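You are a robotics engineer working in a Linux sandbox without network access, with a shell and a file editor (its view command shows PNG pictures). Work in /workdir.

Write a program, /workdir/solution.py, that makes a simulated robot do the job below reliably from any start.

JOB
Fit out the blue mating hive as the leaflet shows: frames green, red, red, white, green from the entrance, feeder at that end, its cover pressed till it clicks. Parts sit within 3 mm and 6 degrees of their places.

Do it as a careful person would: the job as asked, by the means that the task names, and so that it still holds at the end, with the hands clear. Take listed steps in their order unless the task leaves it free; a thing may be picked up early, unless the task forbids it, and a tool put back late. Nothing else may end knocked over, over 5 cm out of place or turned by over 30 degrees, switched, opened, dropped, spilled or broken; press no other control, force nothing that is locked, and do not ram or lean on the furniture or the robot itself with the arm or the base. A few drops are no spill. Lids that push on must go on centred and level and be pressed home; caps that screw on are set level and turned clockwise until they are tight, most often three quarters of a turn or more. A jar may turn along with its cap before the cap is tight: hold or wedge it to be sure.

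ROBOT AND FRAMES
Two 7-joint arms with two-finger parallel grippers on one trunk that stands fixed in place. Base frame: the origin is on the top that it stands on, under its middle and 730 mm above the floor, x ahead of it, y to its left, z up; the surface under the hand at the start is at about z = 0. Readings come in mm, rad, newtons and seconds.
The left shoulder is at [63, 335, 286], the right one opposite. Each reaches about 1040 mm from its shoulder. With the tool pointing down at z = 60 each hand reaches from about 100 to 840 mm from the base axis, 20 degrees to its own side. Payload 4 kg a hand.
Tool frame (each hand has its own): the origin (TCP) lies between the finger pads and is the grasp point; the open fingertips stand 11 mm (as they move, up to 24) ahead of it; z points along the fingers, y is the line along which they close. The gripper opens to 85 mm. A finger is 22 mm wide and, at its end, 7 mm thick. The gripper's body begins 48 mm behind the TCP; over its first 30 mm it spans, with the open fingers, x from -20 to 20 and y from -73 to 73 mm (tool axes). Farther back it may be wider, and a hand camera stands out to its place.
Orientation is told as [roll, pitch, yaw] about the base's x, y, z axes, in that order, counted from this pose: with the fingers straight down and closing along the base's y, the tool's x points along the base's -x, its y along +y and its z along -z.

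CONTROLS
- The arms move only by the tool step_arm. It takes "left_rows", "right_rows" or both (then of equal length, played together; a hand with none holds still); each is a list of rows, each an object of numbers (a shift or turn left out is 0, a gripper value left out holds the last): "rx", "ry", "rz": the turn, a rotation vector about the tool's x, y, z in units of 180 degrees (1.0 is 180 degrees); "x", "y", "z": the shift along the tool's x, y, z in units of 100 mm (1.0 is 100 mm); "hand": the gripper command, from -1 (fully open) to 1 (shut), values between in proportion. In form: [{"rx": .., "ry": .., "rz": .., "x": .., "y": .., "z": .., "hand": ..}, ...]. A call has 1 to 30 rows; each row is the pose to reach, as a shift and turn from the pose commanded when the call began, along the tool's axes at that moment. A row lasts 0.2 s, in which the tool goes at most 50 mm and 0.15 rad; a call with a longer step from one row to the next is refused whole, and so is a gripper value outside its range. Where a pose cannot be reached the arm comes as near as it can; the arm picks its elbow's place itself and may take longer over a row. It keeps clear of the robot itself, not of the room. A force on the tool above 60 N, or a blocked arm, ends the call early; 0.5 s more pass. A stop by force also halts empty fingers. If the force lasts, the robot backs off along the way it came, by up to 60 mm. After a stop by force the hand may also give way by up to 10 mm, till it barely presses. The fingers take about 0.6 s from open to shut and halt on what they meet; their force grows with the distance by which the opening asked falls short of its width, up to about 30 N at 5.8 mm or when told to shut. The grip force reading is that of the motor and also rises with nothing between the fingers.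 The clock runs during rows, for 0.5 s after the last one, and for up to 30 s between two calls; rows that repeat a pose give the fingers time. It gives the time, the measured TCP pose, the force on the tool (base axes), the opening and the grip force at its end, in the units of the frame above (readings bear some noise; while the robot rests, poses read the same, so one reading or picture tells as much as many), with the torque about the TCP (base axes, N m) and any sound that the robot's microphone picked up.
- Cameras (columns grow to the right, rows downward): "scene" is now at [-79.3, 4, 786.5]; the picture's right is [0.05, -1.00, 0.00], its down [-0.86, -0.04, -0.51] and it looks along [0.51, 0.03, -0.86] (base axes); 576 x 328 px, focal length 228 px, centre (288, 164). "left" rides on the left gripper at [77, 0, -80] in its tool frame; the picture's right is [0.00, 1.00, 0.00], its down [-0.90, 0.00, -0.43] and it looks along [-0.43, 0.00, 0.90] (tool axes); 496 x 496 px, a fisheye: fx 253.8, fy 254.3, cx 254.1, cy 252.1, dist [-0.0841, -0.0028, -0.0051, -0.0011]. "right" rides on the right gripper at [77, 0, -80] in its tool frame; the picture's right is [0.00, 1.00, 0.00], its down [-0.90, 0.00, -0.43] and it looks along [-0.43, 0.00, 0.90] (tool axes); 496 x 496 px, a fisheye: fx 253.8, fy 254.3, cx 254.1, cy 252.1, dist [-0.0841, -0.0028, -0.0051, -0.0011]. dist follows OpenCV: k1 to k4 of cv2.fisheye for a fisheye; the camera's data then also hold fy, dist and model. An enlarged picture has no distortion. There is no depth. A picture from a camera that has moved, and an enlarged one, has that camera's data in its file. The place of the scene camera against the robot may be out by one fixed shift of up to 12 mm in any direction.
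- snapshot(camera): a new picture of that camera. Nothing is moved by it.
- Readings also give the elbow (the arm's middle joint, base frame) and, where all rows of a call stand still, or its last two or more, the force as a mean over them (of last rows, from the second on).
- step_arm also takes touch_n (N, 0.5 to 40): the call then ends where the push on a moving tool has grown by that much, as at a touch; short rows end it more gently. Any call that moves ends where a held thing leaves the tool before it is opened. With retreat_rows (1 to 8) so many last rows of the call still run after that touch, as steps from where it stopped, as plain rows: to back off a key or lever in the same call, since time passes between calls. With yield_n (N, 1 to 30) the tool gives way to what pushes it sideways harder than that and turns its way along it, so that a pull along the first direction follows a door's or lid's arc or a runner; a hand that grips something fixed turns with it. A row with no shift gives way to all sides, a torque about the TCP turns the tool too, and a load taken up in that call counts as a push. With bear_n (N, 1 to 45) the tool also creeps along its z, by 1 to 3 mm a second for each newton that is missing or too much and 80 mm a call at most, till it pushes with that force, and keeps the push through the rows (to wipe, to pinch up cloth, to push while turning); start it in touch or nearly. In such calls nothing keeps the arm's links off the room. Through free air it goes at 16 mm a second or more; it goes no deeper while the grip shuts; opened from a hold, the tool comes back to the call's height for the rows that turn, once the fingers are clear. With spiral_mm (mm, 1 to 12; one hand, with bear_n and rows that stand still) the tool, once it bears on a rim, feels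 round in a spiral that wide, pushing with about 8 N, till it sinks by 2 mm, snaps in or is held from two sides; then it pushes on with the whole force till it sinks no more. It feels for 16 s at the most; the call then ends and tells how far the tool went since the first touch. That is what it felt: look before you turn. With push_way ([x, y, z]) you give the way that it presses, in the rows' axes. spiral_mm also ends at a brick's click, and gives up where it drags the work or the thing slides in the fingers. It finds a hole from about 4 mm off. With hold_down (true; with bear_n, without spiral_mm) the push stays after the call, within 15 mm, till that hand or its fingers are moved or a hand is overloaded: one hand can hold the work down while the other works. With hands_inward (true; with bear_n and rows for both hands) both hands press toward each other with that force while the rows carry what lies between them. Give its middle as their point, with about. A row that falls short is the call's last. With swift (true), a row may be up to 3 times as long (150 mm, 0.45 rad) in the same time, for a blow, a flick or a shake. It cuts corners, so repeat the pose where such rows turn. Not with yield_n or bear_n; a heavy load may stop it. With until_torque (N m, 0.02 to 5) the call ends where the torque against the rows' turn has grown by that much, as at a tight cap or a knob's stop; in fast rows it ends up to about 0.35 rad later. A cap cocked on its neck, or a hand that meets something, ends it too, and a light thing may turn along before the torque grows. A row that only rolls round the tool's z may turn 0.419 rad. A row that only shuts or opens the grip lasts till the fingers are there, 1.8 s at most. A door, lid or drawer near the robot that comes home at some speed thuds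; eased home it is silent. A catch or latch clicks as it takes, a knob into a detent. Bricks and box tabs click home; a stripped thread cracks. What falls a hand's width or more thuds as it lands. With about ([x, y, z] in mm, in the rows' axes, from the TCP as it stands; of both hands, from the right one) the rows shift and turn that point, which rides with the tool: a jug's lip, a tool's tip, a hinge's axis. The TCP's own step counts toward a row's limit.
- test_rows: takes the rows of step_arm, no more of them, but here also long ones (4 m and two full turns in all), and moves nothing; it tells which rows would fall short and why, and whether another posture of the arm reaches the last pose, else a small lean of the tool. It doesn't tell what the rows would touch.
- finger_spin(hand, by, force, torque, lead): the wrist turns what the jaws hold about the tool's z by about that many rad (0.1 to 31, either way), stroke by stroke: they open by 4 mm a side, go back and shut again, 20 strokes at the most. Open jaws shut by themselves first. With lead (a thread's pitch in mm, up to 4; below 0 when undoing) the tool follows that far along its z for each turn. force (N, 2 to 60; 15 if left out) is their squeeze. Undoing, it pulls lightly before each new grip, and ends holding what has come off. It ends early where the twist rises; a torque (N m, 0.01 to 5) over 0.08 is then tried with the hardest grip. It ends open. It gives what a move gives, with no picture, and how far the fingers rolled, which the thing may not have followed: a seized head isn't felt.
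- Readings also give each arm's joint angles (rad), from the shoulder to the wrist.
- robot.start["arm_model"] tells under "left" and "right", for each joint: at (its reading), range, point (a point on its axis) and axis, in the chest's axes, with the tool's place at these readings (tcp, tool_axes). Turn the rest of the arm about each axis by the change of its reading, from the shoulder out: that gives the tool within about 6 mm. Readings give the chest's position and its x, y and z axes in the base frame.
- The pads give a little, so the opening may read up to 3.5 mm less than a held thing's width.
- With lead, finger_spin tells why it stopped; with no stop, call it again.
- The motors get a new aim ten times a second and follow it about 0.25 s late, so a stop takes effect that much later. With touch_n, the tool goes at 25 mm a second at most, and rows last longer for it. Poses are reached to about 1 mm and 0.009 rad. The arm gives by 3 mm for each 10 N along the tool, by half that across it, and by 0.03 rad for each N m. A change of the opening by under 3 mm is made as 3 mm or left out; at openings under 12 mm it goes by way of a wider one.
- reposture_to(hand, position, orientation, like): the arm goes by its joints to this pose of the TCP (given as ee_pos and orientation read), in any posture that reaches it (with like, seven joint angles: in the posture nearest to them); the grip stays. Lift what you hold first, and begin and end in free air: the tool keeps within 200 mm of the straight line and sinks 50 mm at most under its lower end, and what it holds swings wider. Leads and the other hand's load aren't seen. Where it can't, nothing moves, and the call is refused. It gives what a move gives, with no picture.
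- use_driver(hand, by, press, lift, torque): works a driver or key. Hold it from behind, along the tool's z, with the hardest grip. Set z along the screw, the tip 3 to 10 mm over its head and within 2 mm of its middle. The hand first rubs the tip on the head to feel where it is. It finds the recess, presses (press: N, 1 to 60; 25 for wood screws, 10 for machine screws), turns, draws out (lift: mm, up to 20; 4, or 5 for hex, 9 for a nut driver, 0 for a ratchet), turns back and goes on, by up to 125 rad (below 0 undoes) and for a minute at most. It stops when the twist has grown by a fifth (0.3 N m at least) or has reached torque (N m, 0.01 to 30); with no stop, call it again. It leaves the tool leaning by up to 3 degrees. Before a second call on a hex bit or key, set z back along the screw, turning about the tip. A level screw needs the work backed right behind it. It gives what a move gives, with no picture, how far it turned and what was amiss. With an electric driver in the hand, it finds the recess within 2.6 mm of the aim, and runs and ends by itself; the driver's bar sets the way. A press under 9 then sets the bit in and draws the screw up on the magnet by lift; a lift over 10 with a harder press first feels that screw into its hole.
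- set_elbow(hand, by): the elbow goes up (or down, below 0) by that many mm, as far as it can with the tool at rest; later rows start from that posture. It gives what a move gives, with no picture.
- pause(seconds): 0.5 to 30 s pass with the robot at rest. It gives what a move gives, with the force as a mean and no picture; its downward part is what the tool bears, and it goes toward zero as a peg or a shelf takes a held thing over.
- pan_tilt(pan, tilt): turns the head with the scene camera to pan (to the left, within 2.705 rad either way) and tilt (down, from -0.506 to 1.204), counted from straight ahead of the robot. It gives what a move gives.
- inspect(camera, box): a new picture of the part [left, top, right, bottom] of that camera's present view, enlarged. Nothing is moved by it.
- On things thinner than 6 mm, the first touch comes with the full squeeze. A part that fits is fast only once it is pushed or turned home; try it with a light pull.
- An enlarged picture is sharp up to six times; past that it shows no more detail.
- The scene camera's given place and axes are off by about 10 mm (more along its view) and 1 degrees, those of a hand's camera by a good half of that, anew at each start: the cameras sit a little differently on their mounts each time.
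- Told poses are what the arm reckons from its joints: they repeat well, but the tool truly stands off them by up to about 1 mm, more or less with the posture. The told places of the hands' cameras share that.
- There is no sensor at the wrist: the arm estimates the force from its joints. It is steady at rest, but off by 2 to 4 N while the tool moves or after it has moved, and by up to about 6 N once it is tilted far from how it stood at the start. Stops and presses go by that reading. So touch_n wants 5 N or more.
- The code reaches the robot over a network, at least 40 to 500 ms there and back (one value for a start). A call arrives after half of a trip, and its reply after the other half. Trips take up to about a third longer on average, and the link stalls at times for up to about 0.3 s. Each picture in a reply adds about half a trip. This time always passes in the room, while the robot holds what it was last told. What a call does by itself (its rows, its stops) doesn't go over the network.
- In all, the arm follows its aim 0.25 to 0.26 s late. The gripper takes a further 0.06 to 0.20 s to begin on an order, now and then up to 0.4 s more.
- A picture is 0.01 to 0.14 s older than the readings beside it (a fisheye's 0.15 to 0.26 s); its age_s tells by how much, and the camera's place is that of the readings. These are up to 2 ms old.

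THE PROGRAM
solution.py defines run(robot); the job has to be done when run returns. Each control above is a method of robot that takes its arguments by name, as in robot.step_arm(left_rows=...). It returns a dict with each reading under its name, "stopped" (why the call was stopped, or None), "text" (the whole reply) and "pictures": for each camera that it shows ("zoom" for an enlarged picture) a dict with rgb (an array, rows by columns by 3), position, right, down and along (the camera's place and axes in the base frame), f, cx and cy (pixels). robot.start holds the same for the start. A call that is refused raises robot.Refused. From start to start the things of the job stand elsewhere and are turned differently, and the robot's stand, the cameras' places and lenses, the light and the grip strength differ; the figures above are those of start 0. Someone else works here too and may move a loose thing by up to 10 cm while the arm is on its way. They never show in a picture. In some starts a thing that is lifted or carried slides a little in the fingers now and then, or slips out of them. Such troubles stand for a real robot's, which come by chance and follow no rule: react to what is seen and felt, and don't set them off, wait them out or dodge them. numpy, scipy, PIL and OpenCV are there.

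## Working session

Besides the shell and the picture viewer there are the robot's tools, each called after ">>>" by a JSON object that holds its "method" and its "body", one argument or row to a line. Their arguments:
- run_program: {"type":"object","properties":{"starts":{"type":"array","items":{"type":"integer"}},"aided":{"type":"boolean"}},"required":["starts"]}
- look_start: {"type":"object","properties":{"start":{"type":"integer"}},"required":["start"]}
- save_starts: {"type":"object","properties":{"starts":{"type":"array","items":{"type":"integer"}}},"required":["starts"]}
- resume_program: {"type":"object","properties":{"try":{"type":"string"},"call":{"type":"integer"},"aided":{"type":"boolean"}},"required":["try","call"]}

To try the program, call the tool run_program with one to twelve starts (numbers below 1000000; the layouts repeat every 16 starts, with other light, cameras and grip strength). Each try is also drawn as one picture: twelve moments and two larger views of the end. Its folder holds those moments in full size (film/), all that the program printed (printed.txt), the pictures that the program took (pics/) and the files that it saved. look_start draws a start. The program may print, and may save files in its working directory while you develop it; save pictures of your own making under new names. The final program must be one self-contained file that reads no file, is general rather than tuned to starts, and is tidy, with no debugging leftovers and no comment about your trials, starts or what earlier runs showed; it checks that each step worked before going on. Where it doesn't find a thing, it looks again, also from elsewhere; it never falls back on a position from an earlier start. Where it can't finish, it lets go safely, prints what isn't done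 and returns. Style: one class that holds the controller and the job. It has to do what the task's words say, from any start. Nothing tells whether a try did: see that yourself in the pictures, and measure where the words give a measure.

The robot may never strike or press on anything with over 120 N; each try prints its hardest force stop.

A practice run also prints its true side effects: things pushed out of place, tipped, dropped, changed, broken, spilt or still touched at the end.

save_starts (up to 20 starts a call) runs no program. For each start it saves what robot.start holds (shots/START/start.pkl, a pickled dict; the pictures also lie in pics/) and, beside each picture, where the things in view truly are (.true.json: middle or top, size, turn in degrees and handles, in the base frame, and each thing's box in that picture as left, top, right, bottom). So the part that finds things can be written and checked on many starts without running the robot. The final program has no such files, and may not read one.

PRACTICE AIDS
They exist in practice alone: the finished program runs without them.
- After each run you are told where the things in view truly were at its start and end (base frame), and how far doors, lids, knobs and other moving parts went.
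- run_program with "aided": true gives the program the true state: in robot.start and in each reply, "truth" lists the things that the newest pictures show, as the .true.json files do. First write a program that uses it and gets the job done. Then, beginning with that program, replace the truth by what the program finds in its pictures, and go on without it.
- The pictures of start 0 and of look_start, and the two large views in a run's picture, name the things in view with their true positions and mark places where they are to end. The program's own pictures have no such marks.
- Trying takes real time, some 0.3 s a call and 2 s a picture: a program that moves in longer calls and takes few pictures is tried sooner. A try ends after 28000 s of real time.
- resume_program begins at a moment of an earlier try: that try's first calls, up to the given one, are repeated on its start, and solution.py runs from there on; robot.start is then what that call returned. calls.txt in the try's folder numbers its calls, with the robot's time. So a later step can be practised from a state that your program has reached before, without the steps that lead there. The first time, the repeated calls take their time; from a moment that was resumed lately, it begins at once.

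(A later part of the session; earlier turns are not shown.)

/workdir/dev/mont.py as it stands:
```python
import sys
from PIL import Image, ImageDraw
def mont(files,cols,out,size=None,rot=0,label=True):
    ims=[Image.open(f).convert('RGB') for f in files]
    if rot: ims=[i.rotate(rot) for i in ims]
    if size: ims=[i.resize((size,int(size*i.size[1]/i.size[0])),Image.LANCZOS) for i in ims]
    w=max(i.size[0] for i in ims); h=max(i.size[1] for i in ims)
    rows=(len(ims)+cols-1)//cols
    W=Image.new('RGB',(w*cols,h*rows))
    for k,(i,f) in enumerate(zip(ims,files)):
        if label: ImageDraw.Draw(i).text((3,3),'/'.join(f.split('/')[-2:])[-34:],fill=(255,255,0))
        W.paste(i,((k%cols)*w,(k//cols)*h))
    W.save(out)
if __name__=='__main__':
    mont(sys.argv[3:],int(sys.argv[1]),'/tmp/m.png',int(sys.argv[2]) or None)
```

```bash
cd /workdir; sed -n '/== frame0/,/== frame2/p' runs/008*/printed.txt | grep -E "^(right|left) t" | cut -c1-210; tail -n +1 runs/008*/printed.txt | grep -n -A14 "^left_elbow" | cut -c1-200 | head -30; cd runs/008_start0;  python3 ../../dev/mont.py 5 390 gate_pre.png gate_held.png gate_hov.png gate_hov2.png gate_done.png frame0_pre.png frame0_held.png frame0_hov.png frame0_done.png frame1_pre.png frame1_held.png frame1_hov.png frame1_done.png frame3_held.png frame3_hov.png crown_held.png crown_hov.png cage_held.png feeder_held.png feeder_hov.png
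```

```text
right t 43.7 at [536.4  -1.9 229.8] err [-0.3 -1.  -0.2] ang [-0.16 -0.16 -0.01] F [1.6, 0.3, -0.7] w 24.0 0.0 q [0.78, 0.712, 0.372, 1.098, -0.241, 1.372, -1.23]
right t 45.9 at [ 550.9 -283.8  241.2] err [-0.6 -0.8  0.2] ang [ 0.16 -0.16  0.1 ] F [2.4, 3.3, 0.5] w 30.0 0.0 q [0.356, 0.501, 0.424, 1.443, -0.213, 1.239, -0.693]
right t 46.6 at [ 579.2 -255.   241.3] err [-0.5 -0.3  0.3] ang [-0.16 -0.    0.1 ] F [0.8, 0.3, 1.1] w 30.0 0.1 q [0.38, 0.576, 0.414, 1.316, -0.227, 1.295, -0.749]
right t 48.6 at [ 580.9 -255.3  136.6] err [ 1.2 -0.6  5.6] ang [ 0.   -0.41  0.1 ] F [2.4, 0.8, 10.3] w 30.0 0.7 q [0.375, 0.684, 0.396, 1.489, -0.291, 1.019, -0.691]
right t 54.8 at [ 580.  -258.2  259.9] err [ 0.3 -3.5 18.9] ang [ 1.38 -2.43  0.24] F [0.7, 1.1, 0.8] w 18.0 0.0 q [0.368, 0.531, 0.415, 1.332, -0.241, 1.283, -0.728]
right t 55.8 at [ 579.2 -259.1  279.1] err [-0.5 -4.4 19.1] ang [ 1.38 -2.43  0.12] F [1.0, 0.4, 2.3] w 18.0 0.1 q [0.367, 0.517, 0.419, 1.29, -0.234, 1.335, -0.735]
right t 57.5 at [497.5 -43.6 281.3] err [-0.9 -4.4 21.3] ang [ 1.22 -2.43  0.12] F [2.2, 0.7, 2.3] w 18.0 0.0 q [0.794, 0.506, 0.361, 1.293, -0.176, 1.326, -1.222]
right t 59.1 at [500.4 -42.2 191.5] err [ 2.  -3.  20.5] ang [ 1.38 -2.27  0.12] F [0.2, 1.0, 0.4] w 18.0 0.0 q [0.798, 0.588, 0.363, 1.459, -0.227, 1.087, -1.176]
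right t 64.2 at [499.2 -38.4 155.4] err [ 3.9 -1.4 31.5] ang [ 1.33 -2.31  0.04] F [1.0, -0.2, 2.6] w 18.0 0.0 q [0.794, 0.663, 0.353, 1.447, -0.237, 1.077, -1.185]
right t 67.5 at [499.5 -38.8 226.3] err [ 0.3 -0.4  0.9] ang [0. 0. 0.] F [1.7, 0.2, 0.1] w 22.0 0.0 q [0.798, 0.592, 0.368, 1.332, -0.206, 1.258, -1.213]
right t 68.5 at [499.3 -38.8 230.5] err [ 0.1 -0.4  0.5] ang [0. 0. 0.] F [2.2, 0.3, 0.5] w 22.0 0.0 q [0.798, 0.588, 0.368, 1.323, -0.204, 1.271, -1.213]
right t 69.2 at [499.2 -38.7 230.4] err [ 0.  -0.3  0.4] ang [0.16 0.   0.28] F [2.0, 0.4, 0.3] w 22.0 0.1 q [0.791, 0.583, 0.363, 1.328, -0.209, 1.264, -1.201]
right t 71.2 at [ 527.3 -308.   240.4] err [ 0.6 -0.2 -0.6] ang [ 0.32 -0.08  0.27] F [1.4, 0.8, 1.5] w 30.0 0.0 q [0.314, 0.445, 0.41, 1.534, -0.192, 1.203, -0.649]
right t 72.0 at [ 556.  -278.9  240.6] err [ 1.   0.6 -0.4] ang [0.   0.   0.28] F [1.2, -0.3, 0.7] w 30.0 0.0 q [0.346, 0.515, 0.4, 1.419, -0.204, 1.248, -0.709]
right t 74.0 at [ 556.5 -278.8  135.8] err [1.5 0.7 4.8] ang [ 0.49 -0.48  0.33] F [-2.3, 0.9, 13.8] w 30.0 0.0 q [0.335, 0.628, 0.38, 1.597, -0.279, 0.962, -0.641]
right t 80.3 at [ 555.4 -279.6  241.6] err [ 0.4 -0.1  0.6] ang [-0.08 -0.08 -0.01] F [0.9, 0.3, -1.2] w 18.0 29.9 q [0.358, 0.513, 0.415, 1.422, -0.209, 1.25, -0.709]
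right t 81.3 at [ 555.4 -279.4  260.2] err [0.4 0.1 0.2] ang [-0.08 -0.08 -0.01] F [2.0, 0.4, 0.6] w 18.0 29.9 q [0.356, 0.499, 0.419, 1.382, -0.202, 1.302, -0.716]
right t 83.1 at [473.1 -63.4 260.4] err [-0.5  0.5  0.4] ang [0.04 0.12 0.16] F [1.1, 0.3, -0.5] w 18.0 30.5 q [0.787, 0.478, 0.346, 1.403, -0.164, 1.29, -1.211]
right t 84.6 at [473.8 -64.4 170.4] err [ 0.2 -0.5 -0.6] ang [0.12 0.2  0.16] F [1.3, 0.2, 0.5] w 18.0 30.4 q [0.787, 0.569, 0.347, 1.566, -0.218, 1.045, -1.162]
right t 89.9 at [473.6 -64.4 149.4] err [-0.1 -0.3  4.6] ang [ 0.04 -0.12  0.24] F [2.0, 1.2, 2.5] w 18.0 29.8 q [0.785, 0.595, 0.34, 1.597, -0.225, 0.988, -1.157]
right t 93.5 at [473.5 -64.4 219.8] err [-0.1  0.   0.4] ang [ 0.08 -0.08 -0.  ] F [1.8, 0.7, 0.5] w 26.4 0.0 q [0.796, 0.511, 0.358, 1.489, -0.187, 1.175, -1.189]
right t 94.5 at [473.5 -64.6 229.8] err [-0.1 -0.2 -0.2] ang [0. 0. 0.] F [0.7, 1.4, -0.1] w 26.4 0.0 q [0.796, 0.503, 0.36, 1.47, -0.183, 1.203, -1.194]
275:left_elbow: [247.0, 132.0, 606.9]
276-right_ee_pos: [674.9, -299.1, 279.1]
277-right_orientation: [0.002, 0.003, -2.355]
278-right_wrist_force: [1.6, 1.4, 1.3]
279-right_mean force: [1.64, 1.48, 1.34]
280-right_moment: [-0.1, 0.15, -0.04]
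281-right_grip_width: 27.6
282-right_grasp_force: 0.0
283-right_joint angles: [0.04, 0.796, -0.021, 0.749, 0.016, 1.593, 0.731]
284-right_elbow: [361.1, -323.0, 579.9]
285-left joints allow a turn about the tool's z of: [5.061, -2.094]
286-chest position: [-0.1, -0.2, 285.9]
287-chest axes: [[1.0, 0.0, 0.0006], [0.0, 1.0, -0.0001], [-0.0006, 0.0001, 1.0]]
288-head pan, tilt: [0.049, 1.04]
289-heard: snap
```

View /tmp/m.png

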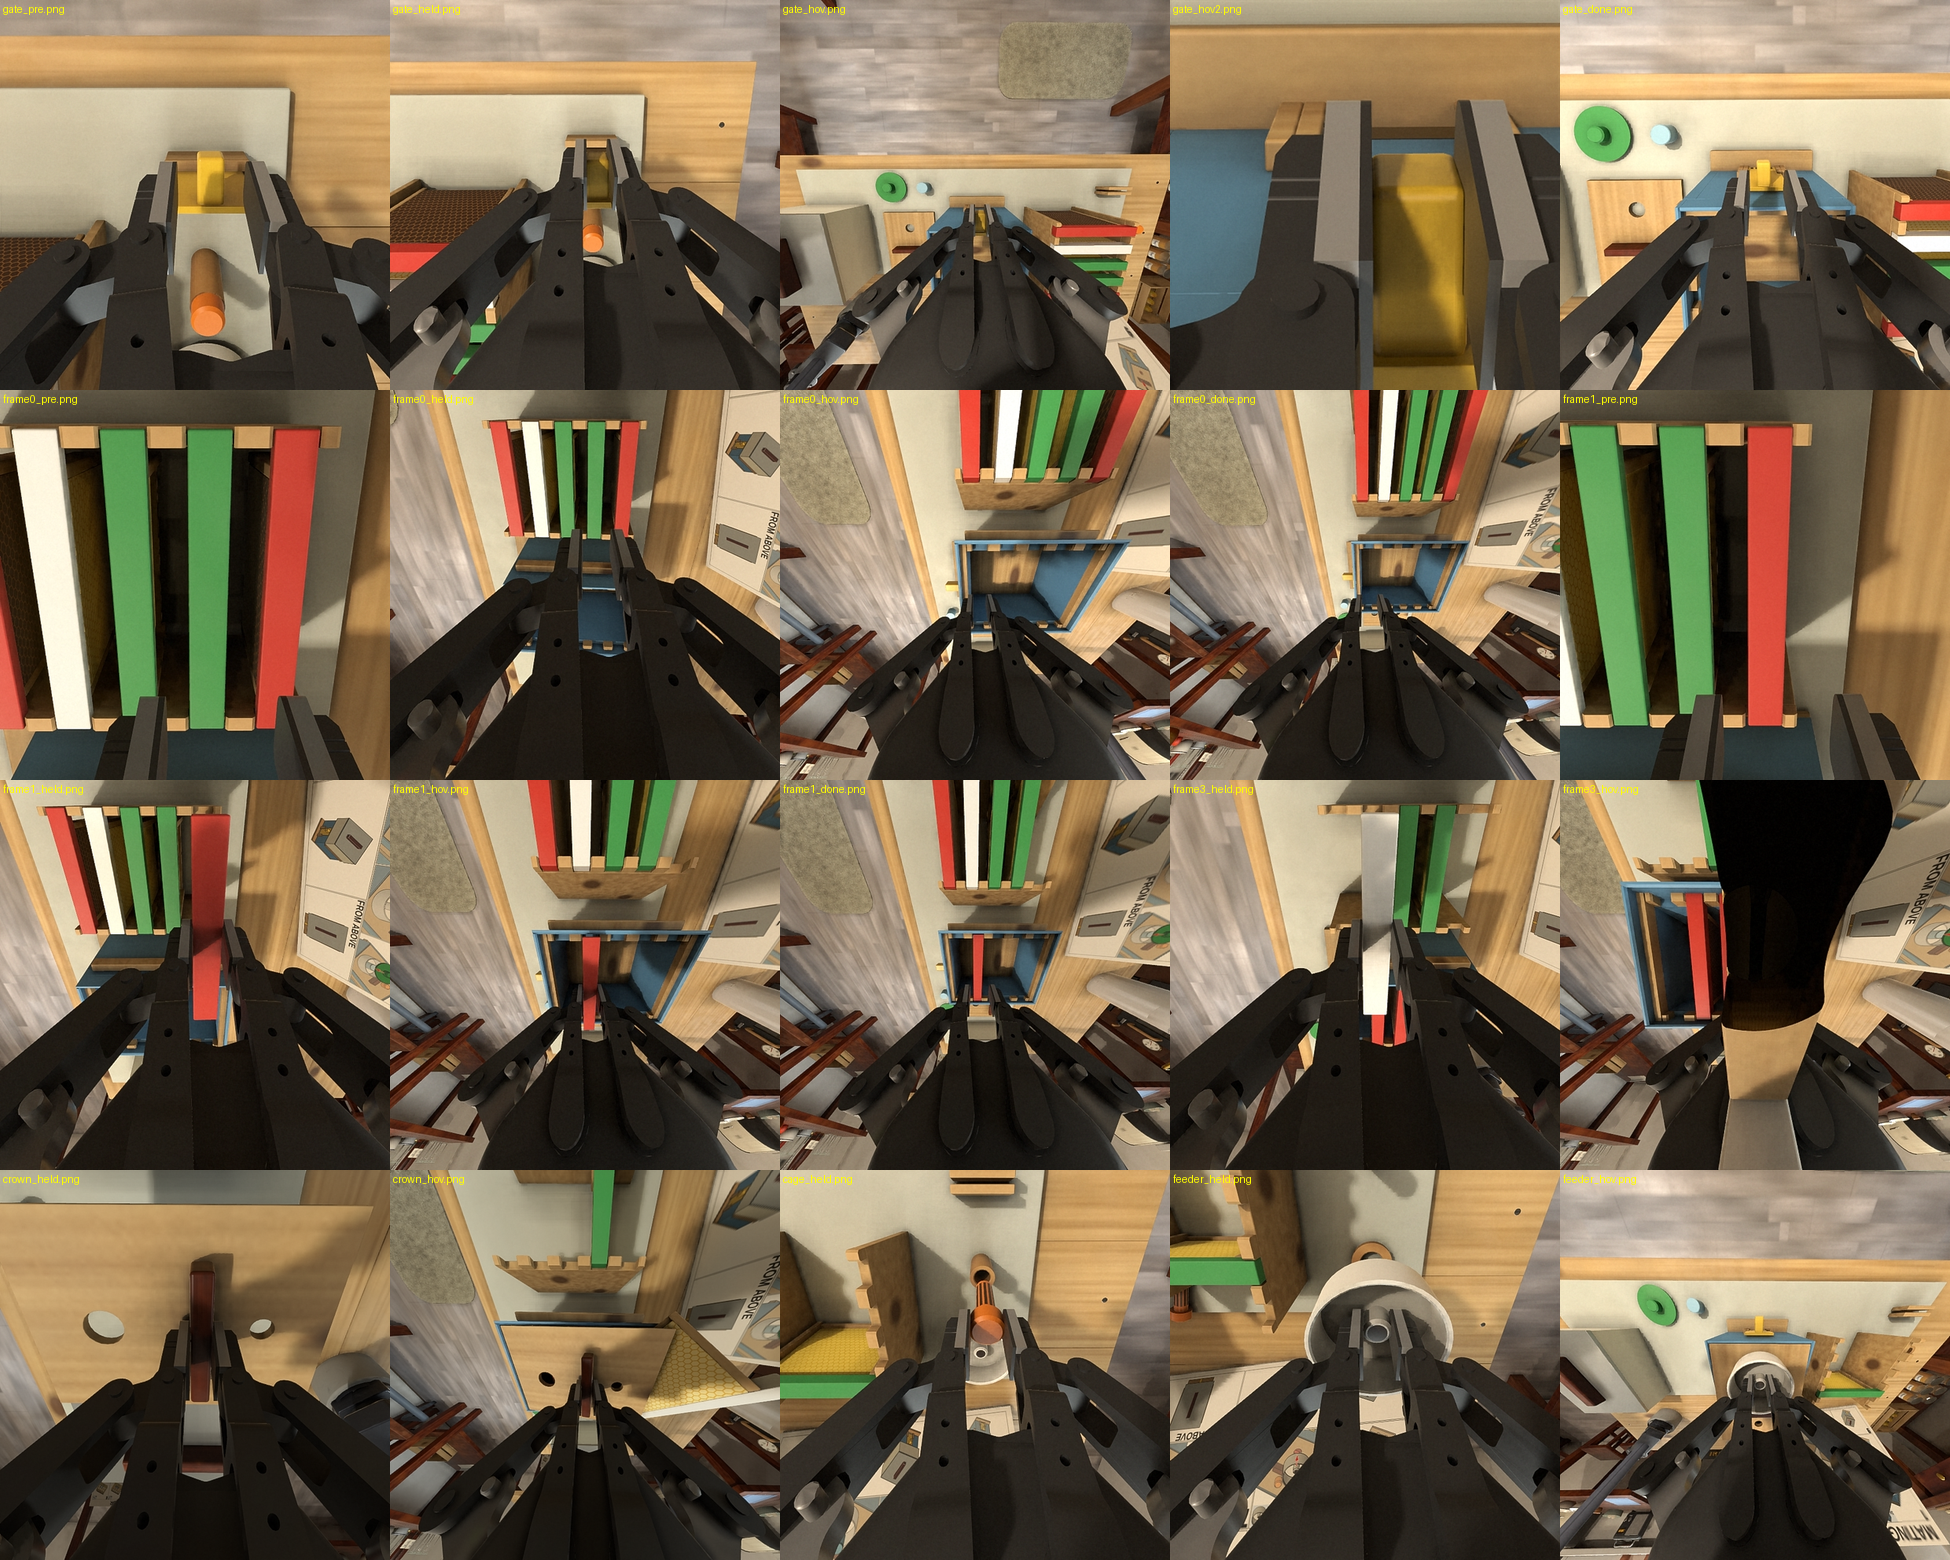

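```bash
cd /workdir; ls -la . dev runs; cat dev/base.py
```

```text
.:
total 44
drwxr-xr-x  7 agent agent  4096 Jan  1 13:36 .
drwxr-xr-x 22 root  root   4096 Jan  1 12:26 ..
drwxr-xr-x  2 agent agent  4096 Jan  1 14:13 dev
drwxr-xr-x  2 agent agent  4096 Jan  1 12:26 pics
drwxr-xr-x  9 agent agent  4096 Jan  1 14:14 runs
drwxr-xr-x 18 agent agent  4096 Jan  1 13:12 shots
-rw-r--r--  1 agent agent 10780 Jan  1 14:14 solution.py
drwxr-xr-x  3 agent agent  4096 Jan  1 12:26 start0
-rw-r--r--  1 agent agent   502 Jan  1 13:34 tools_show.py

dev:
total 68
drwxr-xr-x 2 agent agent 4096 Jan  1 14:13 .
drwxr-xr-x 7 agent agent 4096 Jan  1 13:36 ..
-rw-r--r-- 1 agent agent 7188 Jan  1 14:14 base.py
-rw-r--r-- 1 agent agent 3592 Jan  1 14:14 e1.py
-rw-r--r-- 1 agent agent 3335 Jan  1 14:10 geo.py
-rw-r--r-- 1 agent agent 1771 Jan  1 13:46 m1.py
-rw-r--r-- 1 agent agent  340 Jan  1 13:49 m2.py
-rw-r--r-- 1 agent agent 1517 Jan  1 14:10 m3.py
-rw-r--r-- 1 agent agent 1365 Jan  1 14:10 m4.py
-rw-r--r-- 1 agent agent 1667 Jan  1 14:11 m5.py
-rw-r--r-- 1 agent agent 4049 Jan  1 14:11 m6.py
-rw-r--r-- 1 agent agent 2671 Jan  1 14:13 m7.py
-rw-r--r-- 1 agent agent 5989 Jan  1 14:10 meas.py
-rw-r--r-- 1 agent agent  734 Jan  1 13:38 mont.py
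-rw-r--r-- 1 agent agent 1850 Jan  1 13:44 tri.py

runs:
total 36
drwxr-xr-x 9 agent agent 4096 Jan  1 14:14 .
drwxr-xr-x 7 agent agent 4096 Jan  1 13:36 ..
drwxr-xr-x 3 agent agent 4096 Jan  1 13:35 002_start1
drwxr-xr-x 4 agent agent 4096 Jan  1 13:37 003_start0
drwxr-xr-x 4 agent agent 4096 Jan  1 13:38 004_start0
drwxr-xr-x 4 agent agent 4096 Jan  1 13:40 005_start0
drwxr-xr-x 4 agent agent 4096 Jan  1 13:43 006_start0
drwxr-xr-x 4 agent agent 4096 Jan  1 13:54 007_start0
drwxr-xr-x 4 agent agent 4096 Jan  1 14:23 008_start0
import numpy as np, cv2, time, pickle
from scipy.spatial.transform import Rotation as Rot
from PIL import Image
R0=np.diag([-1.,1.,-1.])
def rpy2R(o): return Rot.from_euler('xyz',o).as_matrix()@R0
def R2rpy(R): return Rot.from_matrix(R@R0).as_euler('xyz')
def down(yaw_deg): return Rot.from_euler('z',yaw_deg,degrees=True).as_matrix()@R0
class Ctl:
    def __init__(s,robot):
        s.r=robot; s.last=robot.start
        s.cmd={h:s.meas(h) for h in('left','right')}
        s.n=0
    def meas(s,h): return np.array(s.last[h+'_ee_pos'],float), rpy2R(s.last[h+'_orientation'])
    def rows(s,h,poses,hand=None):
        p0,Q0=s.cmd[h]; out=[]
        for p,Q in poses:
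            d=Q0.T@(p-p0)/100; rv=Rot.from_matrix(Q0.T@Q).as_rotvec()/np.pi
            row=dict(x=d[0],y=d[1],z=d[2],rx=rv[0],ry=rv[1],rz=rv[2])
            if hand is not None: row['hand']=hand
            out.append({k:float(v) for k,v in row.items()})
        return out
    def path(s,a,b,step=40,astep=0.13):
        (p0,Q0),(p1,Q1)=a,b
        rv=Rot.from_matrix(Q0.T@Q1).as_rotvec()
        n=max(1,int(np.ceil(max(np.linalg.norm(p1-p0)/step,np.linalg.norm(rv)/astep))))
        return [(p0+(p1-p0)*i/n,Q0@Rot.from_rotvec(rv*i/n).as_matrix()) for i in range(1,n+1)]
    def move(s,h,p,Q=None,hand=None,step=40,hold=0,**kw):
        p=np.array(p,float); Q=s.cmd[h][1] if Q is None else Q
        ps=s.path(s.cmd[h],(p,Q),step)+[(p,Q)]*hold
        while ps:
            c,ps=ps[:30],ps[30:]
            s.last=s.r.step_arm(**{h+'_rows':s.rows(h,c,hand)},**kw)
            if s.last['stopped']:
                print('STOP',s.last['stopped']); s.cmd[h]=s.meas(h); break
            s.cmd[h]=c[-1]
        pm,Qm=s.meas(h)
        print(h,'t',s.last['time_s'],'at',pm,'err',np.round(pm-p,1),'ang',np.round(np.degrees(Rot.from_matrix(Qm@Q.T).as_rotvec()),2),'F',s.last[h+'_wrist_force'],'w',s.last[h+'_grip_width'],s.last[h+'_grasp_force'],'q',s.last[h+'_joint angles'])
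        return s.last
    def keep(s,name,pic):
        Image.fromarray(pic['rgb']).save(name+'.png')
        pickle.dump(pic,open(name+'.pkl','wb'))
    def snap(s,cam,name):
        r=s.r.snapshot(camera=cam); s.keep(name,r['pictures'][cam]); return r['pictures'][cam]
    def zoom(s,cam,box,name):
        r=s.r.inspect(camera=cam,box=[int(b) for b in box]); s.keep(name,r['pictures']['zoom']); return r['pictures']['zoom']
def project(pic,P):
    P=np.atleast_2d(np.asarray(P,float))-pic['position']
    x,y,z=P@pic['right'],P@pic['down'],P@pic['along']
    if pic.get('model')=='fisheye':
        r=np.hypot(x,y); th=np.arctan2(r,z); k=pic['dist']
        td=th*(1+k[0]*th**2+k[1]*th**4+k[2]*th**6+k[3]*th**8); s=td/np.maximum(r,1e-9)
        return np.stack([pic['cx']+pic['f']*x*s,pic['cy']+pic['fy']*y*s],1)
    return np.stack([pic['cx']+pic['f']*x/z,pic['cy']+pic['f']*y/z],1)
A=np.array([1,-1,0])/2**.5; B=np.array([1,1,0])/2**.5; Z=np.array([0,0,1.])
O=np.array([456,-39,0.])
def W(a,b,z): return O+a*A+b*B+z*Z
def view_pose(target,az,el,dist):
    """camera looks at target, heading az (deg), tilted el (deg) from straight down"""
    h=np.array([np.cos(np.radians(az)),np.sin(np.radians(az)),0])
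    Q=Rot.from_rotvec(np.radians(el-25.4)*np.cross([0,0,-1],h)).as_matrix()@down(az)
    al=Q@np.array([-0.43,0,0.903])
    return np.array(target)-al*dist-Q@np.array([77,0,-80.]),Q
def zoom_at(c,cam,P,rad,name):
    p,Q=c.meas(cam); st=c.r.start['pictures'][cam]
    pic=dict(st); pic['position']=p+Q@np.array([77,0,-80.]); pic['right']=Q@np.array([0,1.,0]); pic['down']=Q@np.array([-.903,0,-.43]); pic['along']=Q@np.array([-.43,0,.903])
    u=project(pic,P)[0]; d=np.linalg.norm(np.array(P)-pic['position']); r=pic['f']*rad/d
    z=c.r.inspect(camera=cam,box=[int(max(0,u[0]-r)),int(max(0,u[1]-r)),int(min(496,u[0]+r)),int(min(496,u[1]+r))])
    pic=z['pictures']['zoom']; pic['tool']=(np.array(z[cam+'_ee_pos']),rpy2R(z[cam+'_orientation'])) if cam+'_ee_pos' in z else (p,Q); pic['hand']=cam
    c.keep(name,pic); return pic
def test(c,h,p,Q):
    r=c.r.test_rows(**{h+'_rows':c.rows(h,[(np.array(p,float),Q)])}); return r
class Arm:
    def __init__(s,start,h):
        m=start['arm_model'][h]
        s.at=np.array(m['at']); s.lim=np.array(m['range']); s.pt=np.array(m['point'])+np.array(start['chest position']); s.ax=np.array(m['axis'])
        s.ax/=np.linalg.norm(s.ax,axis=1)[:,None]
        s.tcp=np.array(m['tcp'])+np.array(start['chest position']); s.Q=Rot.from_matrix(np.array(m['tool_axes']).T).as_matrix()
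    def fk(s,q,full=False):
        R=np.eye(3); t=np.zeros(3); pts=[]; axs=[]
        Rs=Rot.from_rotvec(s.ax*(np.array(q)-s.at)[:,None]).as_matrix()
        for i in range(7):
            pts.append(R@s.pt[i]+t); axs.append(R@s.ax[i])
            t=t+R@(s.pt[i]-Rs[i]@s.pt[i]); R=R@Rs[i]
        p=R@s.tcp+t
        return (p,R@s.Q,np.array(pts),np.array(axs)) if full else (p,R@s.Q)
    def ik(s,p,Q,q0,ref=None,it=100):
        q=np.array(q0,float)
        for _ in range(it):
            pc,Qc,pts,axs=s.fk(q,True)
            e=np.r_[(p-pc)/300,Rot.from_matrix(Q@Qc.T).as_rotvec()]
            J=np.vstack([np.cross(axs,pc-pts).T/300,axs.T])
            Ji=J.T@np.linalg.inv(J@J.T+1e-4*np.eye(6))
            dq=Ji@e
            if ref is not None:
                g=np.zeros(7); g[2]=ref[2]-q[2]; g[4]=ref[4]-q[4]
                dq+=0.3*(np.eye(7)-np.linalg.pinv(J)@J)@g
            dq*=min(1,0.3/max(1e-9,abs(dq).max()))
            q=np.clip(q+dq,s.lim[:,0],s.lim[:,1])
        pc,Qc=s.fk(q)
        return q,np.linalg.norm(p-pc),np.linalg.norm(Rot.from_matrix(Q@Qc.T).as_rotvec())
def natural(arm,h,p,Q):
    sh=arm.pt[1]; w=p-Q[:,2]*310; az=np.arctan2(w[1]-sh[1],w[0]-sh[0]); sg=-1 if h=='left' else 1
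    best=None
    for q7 in (-2,0,2):
        q,e,ea=arm.ik(p,Q,[sg*az,.5,0,1.3,0,1.3,q7],np.zeros(7),40)
        sc=e+300*ea
        if best is None or sc<best[0]-0.5: best=(sc,q)
    return best
def rep(c,h,p,Q):
    arm=Arm(c.r.start,h); sc,q=natural(arm,h,np.array(p,float),Q)
    try:
        c.last=c.r.reposture_to(hand=h,position=[float(x) for x in p],orientation=[float(x) for x in R2rpy(Q)],like=[float(x) for x in q])
    except c.r.Refused as e:
        print('REFUSED',e,np.round(p),sc,np.round(q,2)); return False
    c.cmd[h]=(np.array(p,float),Q); pm,Qm=c.meas(h)
    print('rep',h,'t',c.last['time_s'],pm,'err',np.round(pm-p,1),np.round(np.degrees(Rot.from_matrix(Qm@Q.T).as_rotvec()),2),'like',round(sc,1),np.round(q,2),'q',c.last[h+'_joint angles'],c.last['stopped'])
    return True
def exact(c,h,p,Q,hand=None,n=3,verbose=True):
    for i in range(n):
        pm,Qm=c.meas(h); e=p-pm; a=Rot.from_matrix(Q@Qm.T).as_rotvec()
        if verbose: print('   exact',i,np.round(e,2),np.round(np.degrees(a),2))
        if np.linalg.norm(e)<.2 and np.linalg.norm(a)<.0015: break
        p0,Q0=c.cmd[h]; t=(p0+e,Rot.from_rotvec(a).as_matrix()@Q0)
        c.last=c.r.step_arm(**{h+'_rows':c.rows(h,[t,t],hand)}); c.cmd[h]=t
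def grip(c,h,w):
    c.last=c.r.step_arm(**{h+'_rows':[{'hand':float(1-2*w/85)}]})
    print('   grip',w,'->',c.last[h+'_grip_width'],c.last[h+'_grasp_force'],c.last[h+'_wrist_force'],c.last['time_s'],[l for l in c.last['text'].split('\n') if 'sound' in l.lower()])
```

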